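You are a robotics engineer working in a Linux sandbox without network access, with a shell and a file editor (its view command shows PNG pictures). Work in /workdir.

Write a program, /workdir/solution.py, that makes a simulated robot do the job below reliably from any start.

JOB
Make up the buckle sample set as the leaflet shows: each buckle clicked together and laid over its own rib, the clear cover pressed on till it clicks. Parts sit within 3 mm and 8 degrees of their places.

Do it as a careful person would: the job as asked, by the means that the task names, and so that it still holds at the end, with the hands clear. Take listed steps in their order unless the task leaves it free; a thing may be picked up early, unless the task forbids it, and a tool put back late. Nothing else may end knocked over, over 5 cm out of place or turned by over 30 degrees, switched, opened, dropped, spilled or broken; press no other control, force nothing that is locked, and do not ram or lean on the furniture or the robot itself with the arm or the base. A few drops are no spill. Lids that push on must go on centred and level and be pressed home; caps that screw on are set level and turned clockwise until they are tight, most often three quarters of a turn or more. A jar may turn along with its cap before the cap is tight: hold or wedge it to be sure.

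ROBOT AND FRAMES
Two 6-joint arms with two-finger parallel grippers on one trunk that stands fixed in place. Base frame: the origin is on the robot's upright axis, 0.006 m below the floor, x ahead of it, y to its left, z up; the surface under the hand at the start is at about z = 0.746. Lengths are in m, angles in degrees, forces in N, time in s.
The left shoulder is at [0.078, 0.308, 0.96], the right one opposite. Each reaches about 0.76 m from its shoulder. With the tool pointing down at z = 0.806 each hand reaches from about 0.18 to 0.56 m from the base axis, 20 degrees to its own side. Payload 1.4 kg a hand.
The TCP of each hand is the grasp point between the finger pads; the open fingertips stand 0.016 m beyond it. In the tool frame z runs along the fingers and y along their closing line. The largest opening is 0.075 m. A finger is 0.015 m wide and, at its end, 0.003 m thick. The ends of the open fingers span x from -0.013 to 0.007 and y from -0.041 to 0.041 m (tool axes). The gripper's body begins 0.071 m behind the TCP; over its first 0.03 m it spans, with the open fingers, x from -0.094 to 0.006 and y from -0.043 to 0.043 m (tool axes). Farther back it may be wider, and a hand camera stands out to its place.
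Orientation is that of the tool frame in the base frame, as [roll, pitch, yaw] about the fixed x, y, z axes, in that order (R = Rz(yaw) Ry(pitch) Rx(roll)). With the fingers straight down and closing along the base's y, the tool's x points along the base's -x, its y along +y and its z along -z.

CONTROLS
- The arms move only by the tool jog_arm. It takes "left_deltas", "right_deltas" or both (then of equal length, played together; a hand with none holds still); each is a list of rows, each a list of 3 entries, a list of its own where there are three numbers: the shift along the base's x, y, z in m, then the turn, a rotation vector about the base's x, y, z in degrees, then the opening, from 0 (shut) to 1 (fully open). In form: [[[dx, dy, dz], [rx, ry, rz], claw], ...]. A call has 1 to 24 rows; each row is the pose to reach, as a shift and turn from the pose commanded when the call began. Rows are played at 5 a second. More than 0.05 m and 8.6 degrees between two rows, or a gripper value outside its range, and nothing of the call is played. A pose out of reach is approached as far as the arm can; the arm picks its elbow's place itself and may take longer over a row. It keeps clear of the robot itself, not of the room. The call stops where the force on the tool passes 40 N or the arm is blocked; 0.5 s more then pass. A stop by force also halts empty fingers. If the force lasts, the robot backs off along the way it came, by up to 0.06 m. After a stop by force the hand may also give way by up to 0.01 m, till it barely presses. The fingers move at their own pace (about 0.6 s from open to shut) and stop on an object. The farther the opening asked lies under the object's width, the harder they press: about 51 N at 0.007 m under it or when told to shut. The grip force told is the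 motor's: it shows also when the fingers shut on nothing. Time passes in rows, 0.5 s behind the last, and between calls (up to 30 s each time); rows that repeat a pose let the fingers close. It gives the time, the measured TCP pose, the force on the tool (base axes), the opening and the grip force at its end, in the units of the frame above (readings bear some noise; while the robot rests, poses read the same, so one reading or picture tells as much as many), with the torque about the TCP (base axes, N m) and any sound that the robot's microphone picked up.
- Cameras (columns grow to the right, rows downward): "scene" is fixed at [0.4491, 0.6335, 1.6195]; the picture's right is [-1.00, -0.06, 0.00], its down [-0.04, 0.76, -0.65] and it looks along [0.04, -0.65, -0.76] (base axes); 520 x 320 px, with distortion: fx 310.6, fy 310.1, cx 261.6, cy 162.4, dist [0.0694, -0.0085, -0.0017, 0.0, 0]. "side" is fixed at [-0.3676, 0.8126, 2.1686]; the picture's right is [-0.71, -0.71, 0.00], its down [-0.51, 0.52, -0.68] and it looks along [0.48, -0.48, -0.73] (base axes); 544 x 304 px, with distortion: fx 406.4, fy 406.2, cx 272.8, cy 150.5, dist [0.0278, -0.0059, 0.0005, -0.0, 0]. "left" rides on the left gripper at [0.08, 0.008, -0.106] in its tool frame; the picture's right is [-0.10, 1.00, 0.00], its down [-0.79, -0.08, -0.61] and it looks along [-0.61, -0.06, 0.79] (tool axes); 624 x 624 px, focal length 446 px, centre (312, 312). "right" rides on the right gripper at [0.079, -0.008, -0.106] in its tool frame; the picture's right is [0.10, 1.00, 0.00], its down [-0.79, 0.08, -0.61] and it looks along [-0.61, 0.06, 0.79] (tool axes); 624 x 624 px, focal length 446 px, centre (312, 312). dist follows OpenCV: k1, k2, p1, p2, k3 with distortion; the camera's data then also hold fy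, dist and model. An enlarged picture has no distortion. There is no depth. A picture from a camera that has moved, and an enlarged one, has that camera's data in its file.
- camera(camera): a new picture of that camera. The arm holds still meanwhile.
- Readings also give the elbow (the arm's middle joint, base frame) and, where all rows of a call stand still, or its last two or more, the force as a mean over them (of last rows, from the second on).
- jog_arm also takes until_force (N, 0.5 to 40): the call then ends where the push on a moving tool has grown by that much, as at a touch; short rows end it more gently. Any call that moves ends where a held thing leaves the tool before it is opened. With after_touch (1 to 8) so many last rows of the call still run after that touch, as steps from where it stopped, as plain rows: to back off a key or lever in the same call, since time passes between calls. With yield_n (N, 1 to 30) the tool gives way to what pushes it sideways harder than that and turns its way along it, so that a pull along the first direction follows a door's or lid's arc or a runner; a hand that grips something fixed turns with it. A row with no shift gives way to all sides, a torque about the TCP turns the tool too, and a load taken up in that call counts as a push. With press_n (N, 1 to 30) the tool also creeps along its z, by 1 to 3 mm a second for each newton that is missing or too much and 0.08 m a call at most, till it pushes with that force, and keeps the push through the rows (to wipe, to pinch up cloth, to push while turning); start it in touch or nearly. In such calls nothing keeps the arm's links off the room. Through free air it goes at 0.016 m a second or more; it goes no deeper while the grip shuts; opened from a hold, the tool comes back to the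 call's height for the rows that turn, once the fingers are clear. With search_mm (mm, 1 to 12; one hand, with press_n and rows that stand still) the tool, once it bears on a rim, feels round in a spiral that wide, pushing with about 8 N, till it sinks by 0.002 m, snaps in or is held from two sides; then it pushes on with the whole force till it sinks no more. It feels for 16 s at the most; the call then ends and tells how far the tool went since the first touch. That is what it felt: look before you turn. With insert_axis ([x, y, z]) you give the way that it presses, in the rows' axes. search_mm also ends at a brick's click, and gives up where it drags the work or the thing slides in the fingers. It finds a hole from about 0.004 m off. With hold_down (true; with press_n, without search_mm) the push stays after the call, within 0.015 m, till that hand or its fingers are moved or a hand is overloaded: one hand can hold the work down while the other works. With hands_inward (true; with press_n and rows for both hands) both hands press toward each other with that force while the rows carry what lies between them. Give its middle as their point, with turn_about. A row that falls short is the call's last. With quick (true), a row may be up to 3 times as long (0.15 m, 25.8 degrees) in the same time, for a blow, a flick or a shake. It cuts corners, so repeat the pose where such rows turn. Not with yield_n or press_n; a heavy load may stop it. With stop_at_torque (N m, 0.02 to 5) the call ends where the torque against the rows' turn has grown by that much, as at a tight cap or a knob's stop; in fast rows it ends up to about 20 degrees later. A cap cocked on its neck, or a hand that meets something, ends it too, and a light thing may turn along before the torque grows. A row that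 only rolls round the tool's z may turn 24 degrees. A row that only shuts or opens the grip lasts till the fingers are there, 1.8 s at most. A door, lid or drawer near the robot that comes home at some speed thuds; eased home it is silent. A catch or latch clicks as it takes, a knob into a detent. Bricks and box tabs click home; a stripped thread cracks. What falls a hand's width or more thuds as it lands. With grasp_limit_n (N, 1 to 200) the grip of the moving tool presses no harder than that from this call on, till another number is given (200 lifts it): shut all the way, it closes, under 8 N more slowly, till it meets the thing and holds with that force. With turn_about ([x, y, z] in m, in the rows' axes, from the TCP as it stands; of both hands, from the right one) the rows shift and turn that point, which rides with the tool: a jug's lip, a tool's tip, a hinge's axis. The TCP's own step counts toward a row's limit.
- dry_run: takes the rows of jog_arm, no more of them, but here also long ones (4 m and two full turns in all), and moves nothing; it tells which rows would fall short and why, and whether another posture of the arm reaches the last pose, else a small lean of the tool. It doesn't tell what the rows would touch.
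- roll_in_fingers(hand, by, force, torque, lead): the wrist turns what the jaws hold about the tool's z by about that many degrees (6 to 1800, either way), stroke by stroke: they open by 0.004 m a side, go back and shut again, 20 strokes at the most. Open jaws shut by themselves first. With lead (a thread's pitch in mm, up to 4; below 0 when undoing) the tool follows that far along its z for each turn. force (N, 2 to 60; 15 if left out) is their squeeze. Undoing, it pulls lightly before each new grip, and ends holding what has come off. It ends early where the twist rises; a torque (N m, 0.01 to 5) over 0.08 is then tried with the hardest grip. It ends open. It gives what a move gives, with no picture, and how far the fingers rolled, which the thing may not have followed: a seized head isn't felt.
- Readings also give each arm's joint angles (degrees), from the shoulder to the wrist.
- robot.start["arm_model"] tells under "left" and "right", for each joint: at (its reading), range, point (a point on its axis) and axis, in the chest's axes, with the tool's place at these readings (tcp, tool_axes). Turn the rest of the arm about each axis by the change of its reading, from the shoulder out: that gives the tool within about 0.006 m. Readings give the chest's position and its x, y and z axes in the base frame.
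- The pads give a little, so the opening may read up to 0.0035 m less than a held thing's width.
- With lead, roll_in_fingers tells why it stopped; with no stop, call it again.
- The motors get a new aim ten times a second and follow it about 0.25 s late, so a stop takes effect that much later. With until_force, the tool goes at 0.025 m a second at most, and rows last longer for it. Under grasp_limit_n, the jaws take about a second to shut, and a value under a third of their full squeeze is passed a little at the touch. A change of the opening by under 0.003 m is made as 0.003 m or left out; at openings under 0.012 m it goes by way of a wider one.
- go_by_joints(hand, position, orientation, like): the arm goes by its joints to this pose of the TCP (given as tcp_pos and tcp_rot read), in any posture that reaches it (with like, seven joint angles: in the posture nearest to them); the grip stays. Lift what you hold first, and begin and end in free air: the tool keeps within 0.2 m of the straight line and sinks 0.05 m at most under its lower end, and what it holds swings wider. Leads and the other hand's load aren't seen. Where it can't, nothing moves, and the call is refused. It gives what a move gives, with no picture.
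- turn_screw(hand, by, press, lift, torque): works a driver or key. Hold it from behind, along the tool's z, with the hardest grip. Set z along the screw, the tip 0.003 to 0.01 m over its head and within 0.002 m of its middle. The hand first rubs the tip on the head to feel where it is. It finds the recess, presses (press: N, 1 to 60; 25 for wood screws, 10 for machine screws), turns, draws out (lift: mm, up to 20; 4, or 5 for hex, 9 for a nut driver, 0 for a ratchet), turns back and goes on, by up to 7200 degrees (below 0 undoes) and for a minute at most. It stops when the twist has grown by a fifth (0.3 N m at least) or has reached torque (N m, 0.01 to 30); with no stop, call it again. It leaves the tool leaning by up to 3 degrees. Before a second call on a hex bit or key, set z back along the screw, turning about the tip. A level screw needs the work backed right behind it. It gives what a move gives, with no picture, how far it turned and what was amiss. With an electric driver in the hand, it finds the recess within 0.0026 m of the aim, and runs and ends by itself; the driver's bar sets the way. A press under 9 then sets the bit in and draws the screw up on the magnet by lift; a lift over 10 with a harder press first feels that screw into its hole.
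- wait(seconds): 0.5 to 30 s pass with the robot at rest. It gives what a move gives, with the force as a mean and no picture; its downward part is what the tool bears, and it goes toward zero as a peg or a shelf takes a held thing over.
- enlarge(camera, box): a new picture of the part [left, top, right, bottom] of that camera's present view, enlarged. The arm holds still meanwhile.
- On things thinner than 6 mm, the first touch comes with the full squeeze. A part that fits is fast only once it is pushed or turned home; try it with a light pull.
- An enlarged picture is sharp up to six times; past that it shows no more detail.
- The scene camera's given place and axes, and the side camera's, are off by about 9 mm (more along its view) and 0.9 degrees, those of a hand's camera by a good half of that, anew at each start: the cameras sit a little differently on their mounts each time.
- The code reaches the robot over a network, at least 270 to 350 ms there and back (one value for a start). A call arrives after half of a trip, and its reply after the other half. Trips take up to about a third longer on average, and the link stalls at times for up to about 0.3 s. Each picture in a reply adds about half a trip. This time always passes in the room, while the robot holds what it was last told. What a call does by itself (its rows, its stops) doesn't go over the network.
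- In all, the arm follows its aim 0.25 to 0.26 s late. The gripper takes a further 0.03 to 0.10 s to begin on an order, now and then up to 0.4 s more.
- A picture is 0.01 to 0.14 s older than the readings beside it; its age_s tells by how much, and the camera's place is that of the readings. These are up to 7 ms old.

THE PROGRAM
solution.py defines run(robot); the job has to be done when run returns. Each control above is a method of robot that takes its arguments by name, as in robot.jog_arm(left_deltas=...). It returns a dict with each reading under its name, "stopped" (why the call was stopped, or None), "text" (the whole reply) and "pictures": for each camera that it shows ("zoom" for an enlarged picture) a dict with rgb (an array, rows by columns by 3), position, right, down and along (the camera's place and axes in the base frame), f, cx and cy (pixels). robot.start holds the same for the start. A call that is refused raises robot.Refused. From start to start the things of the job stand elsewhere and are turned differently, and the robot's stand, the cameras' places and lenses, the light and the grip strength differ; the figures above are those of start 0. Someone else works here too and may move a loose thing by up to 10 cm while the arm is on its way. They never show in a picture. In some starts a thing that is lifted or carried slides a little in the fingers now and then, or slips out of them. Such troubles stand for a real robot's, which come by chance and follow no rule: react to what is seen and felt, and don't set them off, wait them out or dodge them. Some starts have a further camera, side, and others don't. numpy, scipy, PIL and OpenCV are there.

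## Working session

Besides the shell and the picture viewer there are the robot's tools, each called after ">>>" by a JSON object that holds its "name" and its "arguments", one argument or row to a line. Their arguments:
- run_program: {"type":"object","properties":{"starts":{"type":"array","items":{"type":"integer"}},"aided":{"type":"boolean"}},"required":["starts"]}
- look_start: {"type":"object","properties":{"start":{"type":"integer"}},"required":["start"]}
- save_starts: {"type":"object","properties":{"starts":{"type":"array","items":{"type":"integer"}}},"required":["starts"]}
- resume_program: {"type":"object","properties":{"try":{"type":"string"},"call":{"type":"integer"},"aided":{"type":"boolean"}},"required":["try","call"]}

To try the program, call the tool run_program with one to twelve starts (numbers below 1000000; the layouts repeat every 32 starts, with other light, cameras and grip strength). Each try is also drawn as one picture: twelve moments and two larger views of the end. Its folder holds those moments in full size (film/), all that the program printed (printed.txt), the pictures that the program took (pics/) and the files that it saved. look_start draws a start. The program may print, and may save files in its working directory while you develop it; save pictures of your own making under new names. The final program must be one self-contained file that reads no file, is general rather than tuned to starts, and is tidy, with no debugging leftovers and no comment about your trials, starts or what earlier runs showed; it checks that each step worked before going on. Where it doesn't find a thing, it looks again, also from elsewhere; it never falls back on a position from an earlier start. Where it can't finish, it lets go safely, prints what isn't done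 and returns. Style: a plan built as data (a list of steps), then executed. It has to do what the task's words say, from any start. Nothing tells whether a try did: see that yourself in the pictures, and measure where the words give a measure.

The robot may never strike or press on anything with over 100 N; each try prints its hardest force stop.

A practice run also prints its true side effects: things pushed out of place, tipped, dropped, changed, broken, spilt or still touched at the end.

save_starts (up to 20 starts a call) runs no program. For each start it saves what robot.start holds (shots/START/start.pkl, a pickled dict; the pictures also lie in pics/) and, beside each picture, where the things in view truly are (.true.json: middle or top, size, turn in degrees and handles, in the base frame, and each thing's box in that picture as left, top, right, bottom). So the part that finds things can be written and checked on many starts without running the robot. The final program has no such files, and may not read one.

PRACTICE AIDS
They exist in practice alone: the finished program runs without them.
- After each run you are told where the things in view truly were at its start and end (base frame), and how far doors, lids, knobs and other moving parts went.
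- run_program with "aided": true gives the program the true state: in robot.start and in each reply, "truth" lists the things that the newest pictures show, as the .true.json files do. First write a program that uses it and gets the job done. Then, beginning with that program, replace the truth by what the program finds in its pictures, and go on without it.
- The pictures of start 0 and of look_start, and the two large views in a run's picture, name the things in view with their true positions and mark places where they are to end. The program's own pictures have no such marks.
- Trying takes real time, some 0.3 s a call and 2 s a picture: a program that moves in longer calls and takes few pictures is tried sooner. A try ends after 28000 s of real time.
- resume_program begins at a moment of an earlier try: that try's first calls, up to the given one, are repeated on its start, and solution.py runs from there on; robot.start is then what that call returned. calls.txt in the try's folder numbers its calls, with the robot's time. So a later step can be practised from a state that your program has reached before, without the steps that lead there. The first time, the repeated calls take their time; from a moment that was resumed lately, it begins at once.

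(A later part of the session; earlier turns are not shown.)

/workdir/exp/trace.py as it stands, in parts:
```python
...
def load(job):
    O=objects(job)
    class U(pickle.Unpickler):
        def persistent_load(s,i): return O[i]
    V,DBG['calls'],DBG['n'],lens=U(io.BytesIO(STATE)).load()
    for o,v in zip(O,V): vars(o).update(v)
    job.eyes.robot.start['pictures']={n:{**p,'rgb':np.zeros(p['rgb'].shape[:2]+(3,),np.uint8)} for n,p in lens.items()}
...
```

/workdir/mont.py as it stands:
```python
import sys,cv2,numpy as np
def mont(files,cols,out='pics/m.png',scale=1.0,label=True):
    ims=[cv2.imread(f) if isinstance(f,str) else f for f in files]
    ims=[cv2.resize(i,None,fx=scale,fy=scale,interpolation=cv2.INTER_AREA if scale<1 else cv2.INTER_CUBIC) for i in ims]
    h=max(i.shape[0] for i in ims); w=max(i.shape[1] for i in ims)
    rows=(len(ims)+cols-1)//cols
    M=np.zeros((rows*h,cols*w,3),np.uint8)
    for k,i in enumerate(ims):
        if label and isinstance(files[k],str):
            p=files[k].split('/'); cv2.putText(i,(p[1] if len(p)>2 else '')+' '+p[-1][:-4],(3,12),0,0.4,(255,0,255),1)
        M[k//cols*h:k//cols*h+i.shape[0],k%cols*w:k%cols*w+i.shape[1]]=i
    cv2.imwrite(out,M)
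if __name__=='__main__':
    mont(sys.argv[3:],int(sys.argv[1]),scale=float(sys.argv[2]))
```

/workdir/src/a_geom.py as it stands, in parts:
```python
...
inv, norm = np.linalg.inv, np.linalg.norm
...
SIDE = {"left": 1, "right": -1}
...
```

View /workdir/pics/m.png

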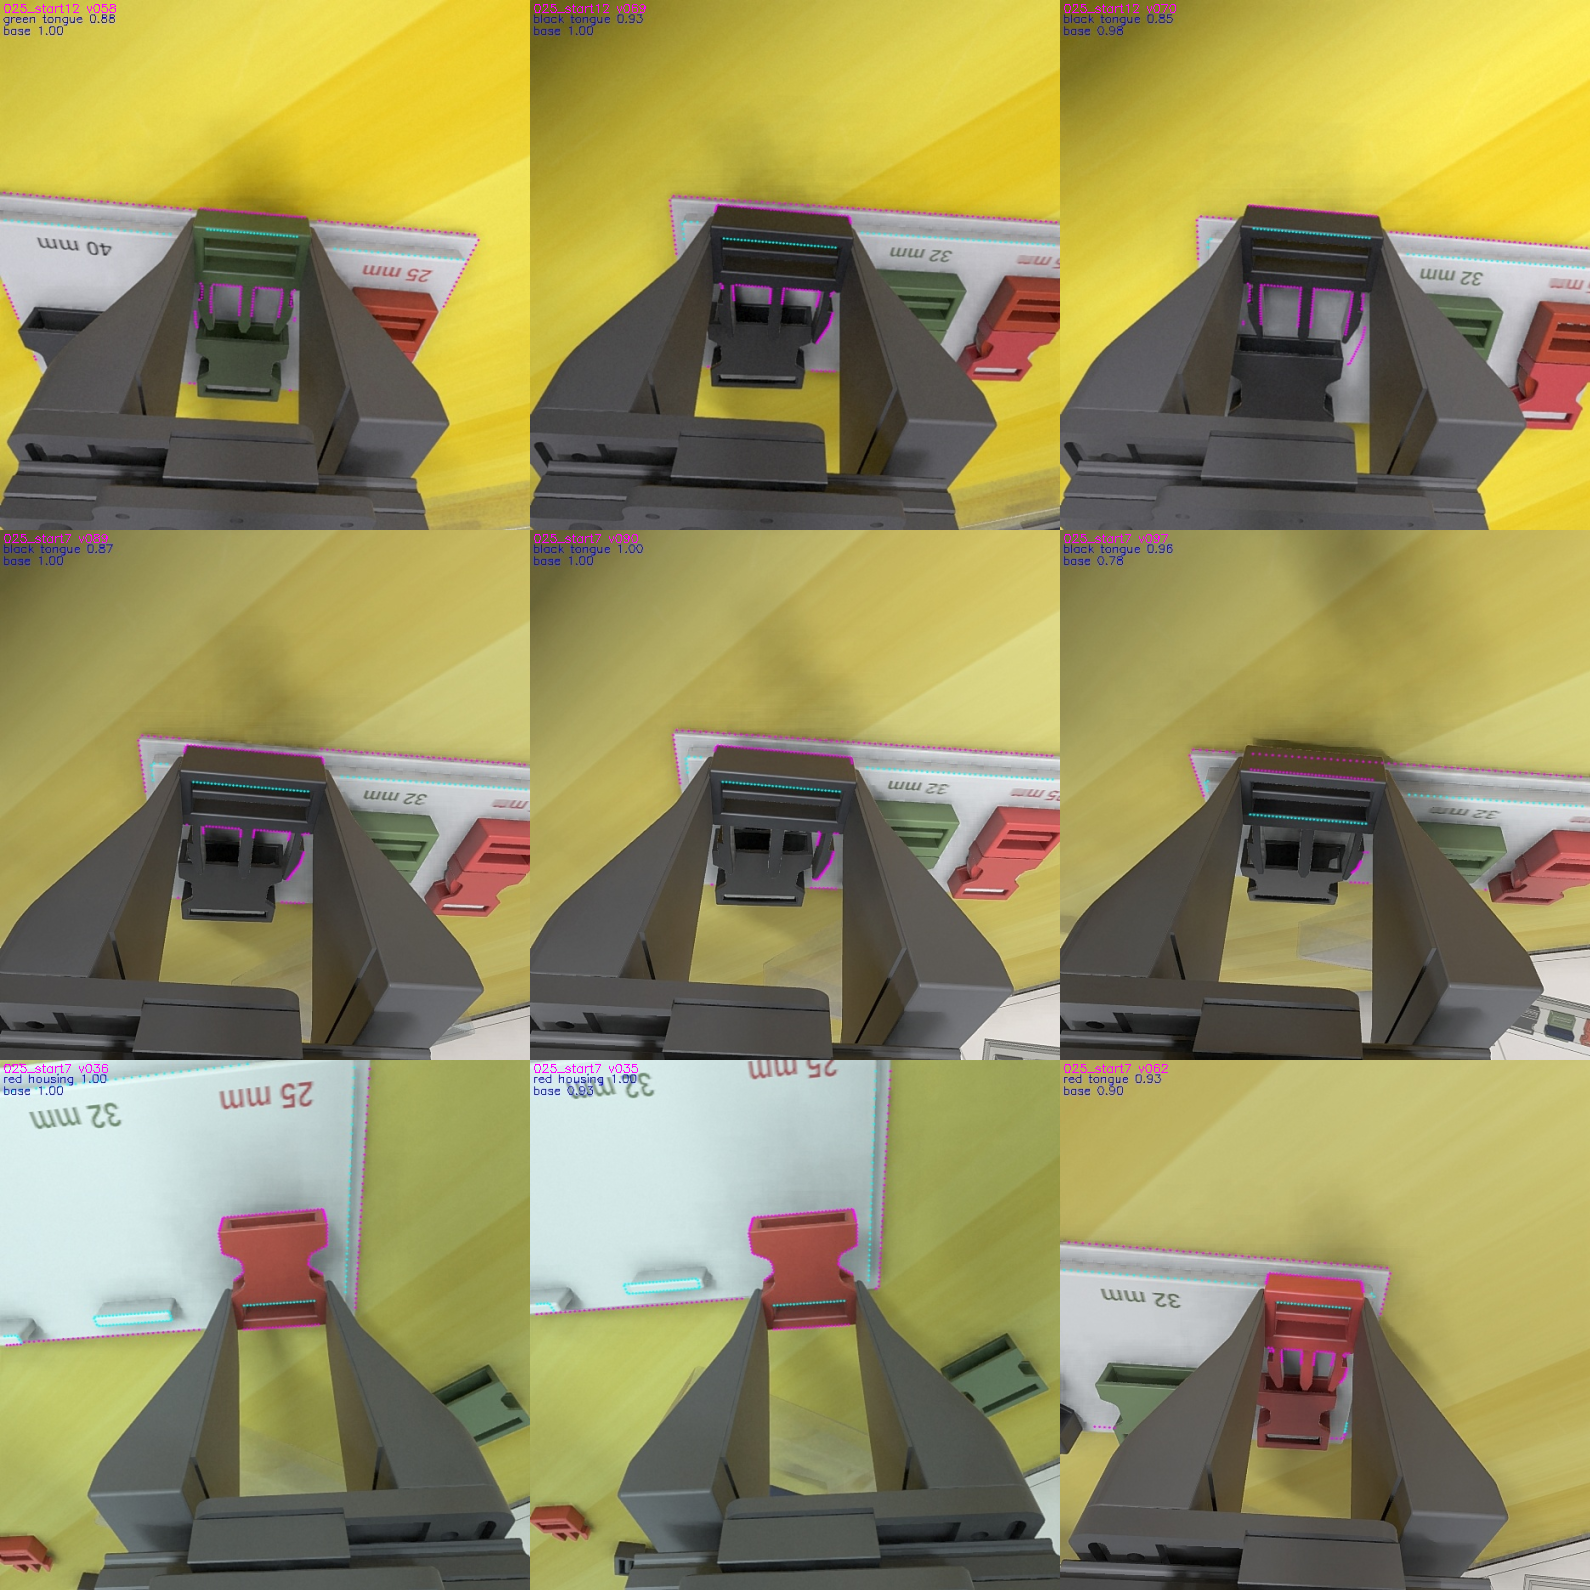

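```bash
cd /workdir && cat > mv.py <<'E'
from dev import *
import sys
for d in sorted(sum((glob.glob(a) for a in sys.argv[1:]),[])):
    M=[]
    with open(d+'/moves.pkl','rb') as f:
        while 1:
            try: M.append(pickle.load(f))
            except EOFError: break
    for h in SIDE:
        print(d,h)
        for kinds in (('dip',),('slide','travel')):
            line=f'  {kinds[0]:6s}'
            for j in range(6):
                for sg in (1,-1):
                    E=[]
                    for hand,kind,q0,path,q1,ra,F,tq in M:
                        if hand!=h or kind not in kinds or norm(F)>3.5: continue
                        P=np.r_[q0[j],path[:,j]]; k=np.flatnonzero(np.abs(P-P[-1])>.8)
                        if len(k) and np.sign(P[-1]-P[k[-1]])==sg: E.append((q1[j]-P[-1])*sg)
                    if len(E)>1: line+=f' j{j+1}{"+-"[sg<0]} {np.median(E):5.2f}~{np.subtract(*np.percentile(E,[84,16]))/2:.2f}'
            print(line)
E
python3 mv.py 'runs/023*' 'runs/025*'
```

```text
Traceback (most recent call last):
  File "/workdir/mv.py", line 5, in <module>
    with open(d+'/moves.pkl','rb') as f:
         ~~~~^^^^^^^^^^^^^^^^^^^^^
FileNotFoundError: [Errno 2] No such file or directory: 'runs/023_start0/moves.pkl'
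```

```bash
cd /workdir && ls && wc -l src/* && cat mk.sh
```

```text
basefits.pkl
bench7.pkl
c2.py
c3.py
c4.py
c6.py
c7.py
dev.py
ed.py
exp
kin.py
lay_map.py
lib1.py
miss.py
mk.sh
mont.py
mv.py
old
pics
plan.py
runs
rv.py
shots
solution.py
src
st.sh
start0
t1.py
t10.py
t11.py
t12.py
t13.py
t14.py
t15.py
t16.py
t2.py
t3.py
t4.py
t5.py
t6.py
t7.py
t8.py
t9.py
  150 src/a_geom.py
  237 src/b_fit.py
  190 src/c_shapes.py
   83 src/cc_find.py
  221 src/d_arm.py
  107 src/e_bench.py
  215 src/f_eyes.py
  113 src/g_hands.py
  245 src/h_job.py
 1561 total
#!/bin/bash
# mk.sh [exp files]: solution.py = src/*.py + experiment
cd /workdir; python3 - "$@" <<'P'
import sys,glob
open('solution.py','w').write('\n\n'.join(open(f).read().strip('\n')+'\n' for f in sorted(glob.glob('src/*.py'))+sys.argv[1:]))
compile(open('solution.py').read(),'solution.py','exec')
P
```

```bash
cd /workdir && cat src/a_geom.py src/b_fit.py
```

```text
"""Makes up the buckle sample set: housings over their ribs, tongues clicked in, cover pressed on.

Lengths are in mm and angles in degrees. Poses are 4 x 4 matrices. Every thing has its origin on
its underside, with z up and, once assembled, y pointing from the base's labels to its ribs.
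"""
import copy
import itertools
from collections import Counter, namedtuple
from functools import partial

import cv2
import numpy as np
from scipy.optimize import least_squares
from scipy.spatial import ConvexHull
from scipy.spatial.transform import Rotation

inv, norm = np.linalg.inv, np.linalg.norm


# ---------------------------------------------------------------- poses

def shift(x=0.0, y=0.0, z=0.0):
    T = np.eye(4)
    T[:3, 3] = x, y, z
    return T


def turn(axis, angle):
    c, s = np.cos(np.radians(angle)), np.sin(np.radians(angle))
    i, j = (axis + 1) % 3, (axis + 2) % 3
    T = np.eye(4)
    T[i, i], T[i, j], T[j, i], T[j, j] = c, -s, s, c
    return T


def rx(angle):
    return turn(0, angle)


def ry(angle):
    return turn(1, angle)


def rz(angle):
    return turn(2, angle)


def pose(rotation, position):
    T = shift(*position)
    T[:3, :3] = rotation
    return T


def apply(T, points):
    return np.asarray(points, float) @ T[:3, :3].T + T[:3, 3]


def twist(x):
    return pose(Rotation.from_rotvec(x[3:], degrees=True).as_matrix(), x[:3])


def untwist(T):
    return np.r_[T[:3, 3], Rotation.from_matrix(T[:3, :3]).as_rotvec(degrees=True)]


def offset(A, B):
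    """Shift and turn of pose B from pose A, in A's axes."""
    return untwist(inv(A) @ B)


def yaw_of(T):
    return np.degrees(np.arctan2(T[1, 0], T[0, 0]))


def level(T):
    return shift(*T[:3, 3]) @ rz(yaw_of(T))


def slope_of(T):
    return np.degrees(np.arccos(min(T[2, 2], 1)))


def eased(count):
    """Shares of a way that begin and end slowly."""
    s = np.linspace(0, 1, int(np.ceil(1.5 * max(count, 1))) + 1)[1:]
    return s * s * (3 - 2 * s)


def wrap(angle, period=360):
    return (angle + period / 2) % period - period / 2


def unit(v):
    return v / np.maximum(norm(v, axis=-1, keepdims=True), 1e-9)


# ---------------------------------------------------------------- kinematics

SIDE = {"left": 1, "right": -1}
UPPER_ARM, FOREARM, WRIST = 264.0, np.hypot(245, 60), 74.0
STRAIGHT = np.degrees(np.arctan2(60, 245))          # elbow angle of the stretched arm
WRIST_TO_TCP = np.array([44.0, 0.0, 166.3])
JOINT_MIN = np.array([-120, -60, STRAIGHT + 17, -88, -88, -118])
JOINT_MAX = np.array([120, 118, 160, 88, 88, 118])
DOWN = ry(180)                                      # fingers down, camera toward the robot
TIP = 16.0                                          # fingertips beyond the TCP


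def shoulder(hand):
    return np.array([60.0, 300.0 * SIDE[hand], 960.0])


def chain(hand, q):
    """Frames at the shoulder, elbow, forearm's end, wrist and TCP."""
    A = shift(*shoulder(hand)) @ rz(q[0]) @ shift(20) @ ry(q[1])
    B = A @ shift(z=UPPER_ARM) @ ry(q[2] - STRAIGHT)
    C = B @ shift(z=FOREARM) @ ry(q[3] + STRAIGHT - 90)
    D = C @ shift(WRIST) @ rz(q[4]) @ rx(q[5]) @ ry(90)
    return A, B, C, D, D @ shift(*WRIST_TO_TCP)


def forward(hand, q):
    return chain(hand, q)[-1]


def jacobian(hand, q, point=np.eye(4)):
    """Shift and turn, per degree of each joint, of a pose that rides with the tool."""
    here = forward(hand, q) @ point
    return np.array([offset(here, forward(hand, q + d) @ point) for d in 0.1 * np.eye(6)]).T / 0.1


def inverse(hand, T):
    """Joint angles for a TCP pose; beyond the arm's length, those that come nearest."""
    w = apply(T, -WRIST_TO_TCP) - shoulder(hand)
    azimuth = np.arctan2(w[1], w[0])
    M = rz(-np.degrees(azimuth)) @ T @ ry(-90)
    pitch = np.arctan2(-M[2, 0], M[0, 0])
    r, z = np.hypot(w[0], w[1]) - 20 - WRIST * np.cos(pitch), w[2] + WRIST * np.sin(pitch)
    cosine = (r * r + z * z - UPPER_ARM ** 2 - FOREARM ** 2) / (2 * UPPER_ARM * FOREARM)
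    bend = max(np.arccos(np.clip(cosine, -1, 1)), np.radians(JOINT_MIN[2] - STRAIGHT))
    lean = np.arctan2(r, z) - np.arctan2(FOREARM * np.sin(bend), UPPER_ARM + FOREARM * cosine)
    q = np.degrees([azimuth, lean, bend, pitch - lean - bend,
                    np.arcsin(np.clip(M[1, 0], -1, 1)), np.arctan2(-M[1, 2], M[1, 1])])
    return q + [0, 0, STRAIGHT, 90 - STRAIGHT, 0, 0]


def leeway(hand, T):
    """Least distance of any joint from its limit at this pose; not above zero out of reach."""
    q = inverse(hand, T)
    return min((q - JOINT_MIN).min(), (JOINT_MAX - q).min())
# ---------------------------------------------------------------- pictures and edge fitting

class View:
    """A picture without distortion and the pose of its camera."""

    def __init__(self, picture, camera=None, screens=()):
        self.rgb = picture["rgb"].astype(np.float32)
        self.f = picture["f"]
        self.centre = np.array([picture["cx"], picture["cy"]]) - 0.5
        self.camera = camera_pose(picture) if camera is None else camera
        self.eye = self.camera[:3, 3]
        self.size = np.array(self.rgb.shape[1::-1])
        self.screens = list(screens)                # (solids, pose) of what hides the room
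        if picture.get("dist") is not None:
            K = np.array([[self.f, 0, self.centre[0]], [0, self.f, self.centre[1]], [0, 0, 1]])
            lens = K.copy()
            lens[1, 1] = picture.get("fy", self.f)
            self.rgb = cv2.undistort(self.rgb, lens, np.array(picture["dist"], float), None, K)

    def bare(self):
        """The same view with nothing marked as hidden."""
        view = copy.copy(self)
        view.screens = []
        return view

    def project(self, points):
        c = (np.asarray(points) - self.eye) @ self.camera[:3, :3]
        return self.centre + self.f * c[..., :2] / np.maximum(c[..., 2:], 1)

    def on_plane(self, pixels, z):
        flat = (np.asarray(pixels, float) - self.centre) / self.f
        rays = np.concatenate([flat, np.ones_like(flat[..., :1])], -1) @ self.camera[:3, :3].T
        return self.eye + rays * (z - self.eye[2]) / np.minimum(rays[..., 2:], -1e-3)

    def box(self, point, radius):
        """The part of the picture that shows `radius` mm round a point."""
        half = self.size / 2 * min(2 * radius * self.f / norm(point - self.eye) / self.size.min(), 1)
        middle = np.clip(self.project(point), half, self.size - half)
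        return [int(round(v)) for v in np.r_[middle - half, middle + half]]

    def shows(self, points, screens=(), border=4):
        pixels = self.project(points)
        seen = ((pixels > border) & (pixels < self.size - 1 - border)).all(1)
        for solids, X in self.screens + list(screens):
            back = inv(X)
            seen &= ~crossed(solids, apply(back, self.eye), apply(back, points), -1.2, 10)
        return seen


def camera_pose(picture):
    axes = np.column_stack([picture["right"], picture["down"], picture["along"]])
    return pose(Rotation.from_matrix(axes).as_matrix(), 1000 * np.array(picture["position"]))


def take_view(robot, name, camera, point=None, radius=None, screens=()):
    """A new view; with a point, enlarged so that it shows `radius` mm round it."""
    if point is None:
        picture = robot.camera(camera=name)["pictures"][name]
    else:
        box = View(robot.start["pictures"][name], camera).box(point, radius)
        picture = robot.enlarge(camera=name, box=box)["pictures"]["zoom"]
    return View(picture, camera, screens)


def sample(image, pixels):
    pixels = pixels.astype(np.float32)
    return cv2.remap(image, pixels[..., 0], pixels[..., 1], cv2.INTER_LINEAR,
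                     borderMode=cv2.BORDER_REPLICATE)


def hull(points):
    return np.unique(ConvexHull(points).equations.round(4), axis=0)


def prism(polygon, z0, z1):
    return hull([(x, y, z) for x, y in polygon for z in (z0, z1)])


def rect(x0, x1, y0, y1):
    return [(x0, y0), (x1, y0), (x1, y1), (x0, y1)]


def mirrored(points):
    return [(-x, y) for x, y in points[::-1]]


def crossed(solids, eye, points, shrink, reach):
    """Whether each ray from the eye, `reach` times as far as its point, meets a convex solid."""
    hit = np.zeros(len(points), bool)
    for planes in solids:
        slope = (points - eye) @ planes[:, :3].T
        slope[np.abs(slope) < 1e-9] = 1e-9
        t = -(planes[:, :3] @ eye + planes[:, 3] + shrink) / slope
        enters = np.maximum(np.where(slope < 0, t, 0).max(1), 0)
        hit |= enters < np.minimum(np.where(slope > 0, t, reach).min(1), reach)
    return hit


class Shape:
    """Points along a thing's edges, with the convex solids that hide some of them from view.

    Each edge has a `tone`, a mix of red, green and blue that rises outward where the edge is part
    of the outline. With `inner` 1 an edge also counts where it hides more of the thing itself,
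    with 2 also where it is only a crease; there the picture darkens outward. `hue` is the way
    that the colour, apart from its brightness, changes outward across the outline.
    """

    def __init__(self, spacing, hue=(0, 0, 0)):
        self.spacing, self.hue = spacing, np.array(hue, float)
        self.solids, self.rows = [], np.zeros((0, 17))

    def edge(self, a, b, face, side, tone, fillet=0.0, inner=0):
        a, b = np.array(a, float), np.array(b, float)
        count = max(1, int(round(norm(b - a) / self.spacing)))
        points = a + np.outer((np.arange(count) + 0.5) / count, b - a)
        rest = np.r_[unit(b - a), face, side, tone, fillet, inner]
        self.rows = np.vstack([self.rows, np.hstack([points, np.tile(rest, (count, 1))])])

    def rim(self, polygon, z, up, tone, fillet=0.0, inner=0, closed=True):
        """Level edges round an anticlockwise polygon (clockwise for a hole)."""
        for a, b in zip(polygon, polygon[1:] + polygon[:1] * closed):
            side = unit(np.array([b[1] - a[1], a[0] - b[0], 0.0]))
            self.edge((*a, z), (*b, z), (0, 0, up), side, tone, fillet, inner)

    def posts(self, corners, z0, z1, tone, fillet):
        middle = np.mean(corners, axis=0)
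        for corner in corners:
            sx, sy = np.sign(corner - middle)
            self.edge((*corner, z0 + 1), (*corner, z1 - 1), (sx, 0, 0), (0, sy, 0), tone, fillet)

    def box(self, corners, z0, z1, tone, fillet):
        self.rim(corners, z1, 1, tone, fillet)
        self.rim(corners, z0, -1, tone, fillet)
        self.posts(corners, z0, z1, tone, fillet)

    def seen_from(self, view, X, screens):
        """Visible edge points, their directions, outward normals, tones and outline flags."""
        points, along, face, side, tone = (self.rows[:, i:i + 3] for i in range(0, 15, 3))
        fillet, inner = self.rows[:, 15], self.rows[:, 16]
        eye = apply(inv(X), view.eye)
        rays = unit(points - eye)
        across = np.cross(along, rays)
        out = unit(across)
        crease = (rays * face).sum(1) * (rays * side).sum(1) > 0
        outward = side + face * np.where(crease, -1, 1)[:, None]
        out *= np.where((out * outward).sum(1) < 0, -1, 1)[:, None]
        keep = (~crease | (inner > 1)) & (norm(across, axis=1) > 0.3)
        keep &= view.shows(apply(X, points), screens)
        keep[keep] = ~crossed(self.solids, eye, points[keep], 0.1, 1)
        backed = np.zeros((3, len(points)), bool)   # whether more of the thing lies just outside
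        for row, beyond in zip(backed, (0.15, 0.9, 1.5)):
            row[keep] = crossed(self.solids, eye, (points + beyond * out)[keep], 0, 10)
        outline = keep & ~crease & ~backed[0] & ~backed[1]
        keep &= outline | (inner > 0) & backed[2]
        tone = np.where(outline[:, None], tone, -0.5)
        rounding = np.where(crease, 0, fillet * (1 - (out * outward).sum(1)))
        points = points + out * rounding[:, None] - (0.3 * fillet * crease)[:, None] * (face + side)
        return points[keep], along[keep], out[keep], tone[keep], outline[keep], keep


def rise(change, colour, tone, hue):
    """How much a change of a colour looks like an edge; shadows change no hue, so count less."""
    colour = unit(colour + 1)
    tint = change - colour * (change * colour).sum(-1, keepdims=True)
    return (change * tone).sum(-1) + np.maximum((tint * hue).sum(-1), 0)


def find_edges(view, shape, X, reach, screens=()):
    """Looks across each visible edge point, `reach` mm either way, for the step in the picture.

    Gives the points, their normals, the steps' offsets and contrasts, pixels per mm and the
    outline flags.
    """
    points, along, out, tone, outline, _ = shape.seen_from(view, X, screens)
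    if len(points) < 8:
        return None
    pixels = view.project(apply(X, points))
    tangent = unit(view.project(apply(X, points + 0.1 * along)) - pixels)
    normal = (view.project(apply(X, points + 0.1 * out)) - pixels) / 0.1
    normal -= tangent * (normal * tangent).sum(1, keepdims=True)
    scale = np.maximum(norm(normal, axis=1), 1e-3)
    half = int(np.clip(reach * np.median(scale), 3, 70))
    steps = np.arange(-half - 3, half + 4)
    lines = pixels[:, None] + steps[None, :, None] * unit(normal)[:, None]
    colours = sum(sample(view.rgb, lines + k * tangent[:, None]) for k in (-2, -1, 0, 1, 2)) / 5
    colours = cv2.GaussianBlur(colours, (9, 1), 0.7 + half / 40, borderType=cv2.BORDER_REPLICATE)
    mean = cv2.blur(colours, (13, 1), borderType=cv2.BORDER_REPLICATE)
    slope = rise(colours[:, 3:-1] - colours[:, 1:-3], mean[:, 2:-2], tone[:, None],
                 shape.hue * outline[:, None, None])
    light = mean[:, 3:-3].max(2) + 25
    before, here, after = slope[:, :-2], slope[:, 1:-1], slope[:, 2:]
    contrast = np.where((here >= before) & (here > after), np.maximum(here, 0) / light, 0)
    best = np.arange(len(points)), (contrast * np.exp(-(steps[3:-3] / half) ** 2)).argmax(1)
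    fine = 0.5 * (after - before)[best] / np.maximum((2 * here - before - after)[best], 1e-6)
    found = (best[1] - half + np.clip(fine, -0.5, 0.5)) / scale
    return points, out, found, contrast[best], scale, outline


class Fit:
    """The pose of a shape that best explains a view, starting from a guess.

    `spread` is how far the pose may be expected to lie from `prior`, along and about its own axes.
    `score` is the share of the visible edges that were found where the pose puts them; `merit`
    also weighs their number and contrast, to choose between fits.
    """

    def __init__(self, view, shape, guess, spread, reaches, screens=(), prior=None):
        self.pose, self.score, self.merit, self.count = guess, 0.0, 0.0, 0
        prior = guess if prior is None else prior
        stiffness = np.diag(1 / np.square(np.array(spread, float)))
        for reach in reaches:
            edges = find_edges(view, shape, self.pose, reach, screens)
            if edges is None:
                return
            points, out, found, contrast, scale, outline = edges
            trust = np.minimum(contrast / max(np.median(contrast), 0.03), 1) ** 2
            trust *= np.where(outline, 1, 0.5)
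            A = np.hstack([out, np.radians(np.cross(points, out))])
            pull = stiffness @ offset(self.pose, prior)
            step = np.zeros(6)
            for softness in (1.0, 0.5, 0.3, 0.2, 0.2):
                miss = (found - A @ step) / np.maximum(softness * reach, 0.6 / scale)
                weight = trust * scale ** 2 / (1 + miss ** 2) ** 2 / (2 + 3 * reach ** 2)
                information = A.T @ (A * weight[:, None]) + stiffness
                step = np.linalg.solve(information, A.T @ (weight * found) + pull)
            self.pose = self.pose @ twist(step)
        edges = find_edges(view, shape, self.pose, 2.0, screens)
        if edges is not None:
            _, _, found, contrast, scale, outline = edges
            hits = np.abs(found) < np.maximum(0.5, 0.9 / scale)
            contrast = contrast / np.where(outline & shape.hue.any(), 4, 1)
            hits &= contrast > 0.025
            self.score, self.count = hits.mean(), len(hits)
            nearness = 1 / (1 + (found / np.maximum(0.7, 1.2 / scale)) ** 4)
            self.merit = np.sum(np.sqrt(contrast) * nearness * (1 + outline)) / (self.count + 60)
```

```bash
cd /workdir && cat src/d_arm.py
```

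```text
# ---------------------------------------------------------------- one arm

OPEN = 75.0
FRICTION = np.array([0.47, 1.8, 0.85, 1.2, 0.87, 1.0])      # how far each joint trails its aim
BREAKAWAY = np.array([1.0, 2.4, 1.3, 1.5, 1.2, 1.4])        # how far the aim leads before it stirs
SCATTER = np.array([0.1, 0.3, 0.15, 0.1, 0.08, 0.1])        # how much a tap's step varies
LEAN = np.array([0.4, 0.0, 0.0, 0.6, 0.5, 0.55])            # takes up the gears' play on one side
SAG = np.array([0.0, 0.4, 0.1, 0.0, 0.0, 0.0])
SHOULDER, ELBOW = np.eye(6)[1:3]


class Trouble(Exception):
    """A step did not go as planned."""


class Arm:
    """Moves one arm by its joints and takes pictures with its camera.

    The joints stick, so a fine move has two parts: short taps bring the tool onto the arc along
    which the shoulder alone lowers it to its goal, and then only the shoulder moves.
    """

    def __init__(self, robot, hand):
        self.robot, self.hand = robot, hand
        self.bias = np.zeros(6)                     # true minus read joint angles
        self.opening, self.adrift, self.parked, self.heard = OPEN, True, False, ""
        self.note(robot.start)
        self.aim, self.threshold = self.reading, np.tile(1.25 * BREAKAWAY, (2, 1))
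        view = View(robot.start["pictures"][hand])
        self.given_mount = inv(self.pose) @ view.camera
        self.mount, self.mount_score = self.given_mount, 0.5
        self.fit_mount(view)

    def note(self, reply):
        self.reply = reply
        angles, sign = reply[self.hand + "_joint angles"], -SIDE[self.hand]
        q = np.array([sign * angles[0], angles[1], angles[3], angles[4],
                      sign * (90 - angles[5]), sign * angles[6]])
        J = jacobian(self.hand, q)[:3]              # the position is read finer than the angles
        rest = apply(inv(forward(self.hand, q)), 1000 * np.array(reply[self.hand + "_tcp_pos"]))
        self.reading = q + J.T @ np.linalg.solve(J @ J.T + 16 * np.eye(3), rest)
        self.width = 1000 * reply[self.hand + "_width"]
        self.force = np.array(reply[self.hand + "_contact_force"])
        self.heard += " ".join(line for line in reply["text"].split("\n") if "heard" in line)

    @property
    def joints(self):
        return self.reading + self.bias

    @property
    def pose(self):
        return forward(self.hand, self.joints)

    def play(self, path, first_opening=None, **options):
        """Aims at these joint angles in turn; from `first_opening`, the fingers move by degrees."""
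        aims = [self.aim]
        for q in path:
            aim = np.clip(q - self.bias - SAG, JOINT_MIN - 7 * ELBOW + 1, JOINT_MAX - 1)
            step = offset(forward(self.hand, aims[-1]), forward(self.hand, aim))
            parts = int(max(norm(step[:3]) / 46, norm(step[3:]) / 8)) + 1
            aims += list(np.linspace(aims[-1], aim, parts + 1)[1:])
        openings = iter(np.linspace(first_opening or self.opening, self.opening, len(aims) - 1) / OPEN)
        for first in range(1, len(aims), 24):
            start, rows = forward(self.hand, self.aim), []
            for aim in aims[first:first + 24]:
                T = forward(self.hand, aim)
                rows.append([((T - start)[:3, 3] / 1000).tolist(),
                             untwist(T @ inv(start))[3:].tolist(), float(next(openings))])
            self.note(self.robot.jog_arm(**{self.hand + "_deltas": rows}, **options))
            self.aim, self.parked = aim, False
            if self.reply["stopped"] or "press_n" in options:
                self.aim, self.adrift = self.reading, True
            if self.reply["stopped"]:
                raise Trouble(f"the {self.hand} arm was stopped: {self.reply['stopped']}")

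    def anchor(self):
        """In free air, gives the arm a known aim again after a stop or a press."""
        aim, T = self.reading, forward(self.hand, self.reading)
        angles = Rotation.from_matrix(T[:3, :3]).as_euler("xyz", degrees=True)
        self.note(self.robot.go_by_joints(
            hand=self.hand, position=(T[:3, 3] / 1000).tolist(), orientation=angles.tolist(),
            like=list(self.reply[self.hand + "_joint angles"])))
        self.aim, self.adrift = aim, False

    def follow(self, path):
        """Leads each joint's aim by its friction, so that the arm itself goes along this path."""
        aims, lead, turned = [], np.zeros(6), self.joints
        for q in path:
            moves = np.abs(q - turned) > 0.25
            lead, turned = np.where(moves, np.sign(q - turned), lead), np.where(moves, q, turned)
            aims.append(q + lead * FRICTION)
        self.play(aims + aims[-1:] * 2 + [path[-1] + LEAN] * 2)

    def line(self, start, goal, pace):
        step = offset(start, goal)
        shares = eased(max(norm(step[:3]) / pace, norm(step[3:]) / 5))
        return [inverse(self.hand, start @ twist(step * s)) for s in shares]

    def slide(self, goal, pace=12):
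        self.follow(self.line(self.pose, goal, pace))

    def route(self, goal):
        """Poses on a straight way to the goal that bends only to keep off the shoulder."""
        q0, q1 = self.joints, inverse(self.hand, goal)
        a, b = (T[:3, 3] - shoulder(self.hand) for T in (self.pose, goal))
        poses, nearest = [], min(norm(a[:2]), norm(b[:2]), 330)
        for s in eased(max(norm(b - a) / 36, np.abs(q1 - q0).max() / 7)):
            p = a + s * (b - a)
            p[:2] *= max(nearest / norm(p[:2]), 1)
            poses.append(pose(forward(self.hand, q0 + s * (q1 - q0))[:3, :3], p + shoulder(self.hand)))
        return poses

    def travel(self, goal, floor):
        """Goes up, over and down to the goal, crossing with the TCP no lower than `floor`."""
        def raised(T):
            return shift(z=max(floor - T[2, 3], 0)) @ T
        path = self.line(self.pose, raised(self.pose), 18) if self.pose[2, 3] < floor - 5 else []
        if self.adrift:
            if path:
                self.follow(path)
            self.anchor()
            path = []
        path += [inverse(self.hand, raised(T)) for T in self.route(goal)]
        if goal[2, 3] < floor:
            path += self.line(raised(goal), goal, 18)
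        self.follow(path)
        if (np.abs(self.reading - self.aim) > 2 * BREAKAWAY).any():
            self.adrift = True
            raise Trouble(f"the {self.hand} arm did not arrive")

    def over(self, goal, height):
        """The pose about that high on the shoulder's arc through the goal."""
        arm_length = norm((goal[:3, 3] - shoulder(self.hand))[:2]) - 20
        return forward(self.hand, inverse(self.hand, goal) - SHOULDER * np.degrees(height / arm_length))

    def dipped(self, goal, point):
        """The posture in which the shoulder alone has brought `point` to the goal's height."""
        q = self.joints
        for _ in range(2):
            z0, z1 = ((forward(self.hand, q + d * SHOULDER) @ point)[2, 3] for d in (0, 0.1))
            q[1] += 0.1 * (goal[2, 3] - z0) / (z1 - z0)
        return q

    def dip(self, goal, point):
        """Moves by the shoulder alone till `point` is at the goal's height or rests on something."""
        q = self.dipped(goal, point)
        self.follow(np.linspace(self.joints, q, int(2 * abs(q[1] - self.joints[1])) + 3)[1:])

    def tap(self, step):
        """Moves joints by small angles, each with one short pulse of its aim."""
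        q, way, size = self.joints, np.sign(step), np.minimum(np.abs(step), 0.6)
        index = (way > 0).astype(int), np.arange(6)
        pulse = way * np.minimum(self.threshold[index] + 2 * size, 2.8 * BREAKAWAY)
        rest = q - 0.2 * LEAN
        path = [rest]
        for group in np.array([[0, 0, 1, 0, 1, 1], [1, 1, 0, 1, 0, 0]]):
            if (group * way).any():
                path += [rest + group * pulse, rest - 0.3 * group * way * BREAKAWAY, rest]
        self.play(path + [q + 0.5 * way * size + LEAN] * 2)
        went = (self.joints - q) * way
        change = np.clip(size - went + 0.1 * (went < 0.05), -0.25, 0.25) * np.abs(way)
        self.threshold[index] = np.clip(self.threshold[index] + change, 0.5 * BREAKAWAY, 2.5 * BREAKAWAY)

    def inch(self, goal, point, within, height):
        """Brings `point`, a pose in the tool's frame, onto the shoulder's arc through the goal.

        It stays about `height` over the goal. Tells whether it was `within` the limits already.
        """
        for moves in range(10):
            q = self.dipped(goal, point)
            miss = offset(forward(self.hand, q) @ point, goal)
            too_high = (self.pose @ point)[2, 3] - goal[2, 3] - height
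            if np.abs(miss / within).max() < 1 and too_high < 12:
                return moves == 0
            if norm(miss) > 9 and moves < 2:
                self.slide(self.over(goal @ inv(point), height + 3))
            elif too_high < -4 or too_high > 8:
                self.dip(shift(z=height + 1) @ goal, point)
            else:
                self.tap(best_tap(jacobian(self.hand, q, point) / np.c_[list(within)], miss / within))
        if np.abs(miss / within).max() > 3:
            raise Trouble(f"the {self.hand} hand does not come to its place")
        return False

    def land(self, goal, height):
        """Brings the empty tool down to a pose from about that high over it."""
        upright = shift(*goal[:3, 3])
        point = inv(goal) @ upright
        self.inch(upright, point, (2, 2, 1, 2.5, 2.5, 3), height)
        self.dip(upright, point)
        for _ in range(4):
            if abs(self.pose[2, 3] - goal[2, 3]) > 1.5:
                self.tap(self.dipped(upright, point) - self.joints)

    def grip(self, opening, rows=0):
        """Moves the fingers, and eases off whatever the hand was pressing on."""
        self.opening = min(opening, OPEN)
        self.play([self.joints + LEAN] * (rows or 5), rows and self.width + 6)

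    def fit_mount(self, view):
        """Finds where the camera truly sits on the hand, from the fingers in its view."""
        fit = Fit(view.bare(), finger_shape(self.width), view.camera @ inv(self.given_mount),
                  (6, 4, 6, 0.3, 0.3, 0.3), (12, 8, 5, 3, 2, 1, 1))
        if fit.score > self.mount_score:
            self.mount, self.mount_score = inv(fit.pose) @ view.camera, fit.score

    def look(self, point=None, radius=None):
        return take_view(self.robot, self.hand, self.pose @ self.mount, point, radius,
                         [(hand_solids(self.width), self.pose)])


def best_tap(J, miss):
    """The joint steps that make up most of a miss across the shoulder's arc with least scatter."""
    across = np.eye(6) - np.outer(J[:, 1] / J[2, 1], np.eye(6)[2])
    choices = []
    for used in list(itertools.product((0, 1), (0,), *[(0, 1)] * 4))[1:]:
        A = across @ J * used
        step = np.linalg.solve(A.T @ A + 0.05 * np.eye(6), A.T @ across @ miss)
        cost = np.sum((across @ miss - A @ step) ** 2) + np.sum((A * SCATTER) ** 2) + 0.1 * sum(used)
        choices.append((cost, step))
    return min(choices, key=lambda choice: choice[0])[1]
```

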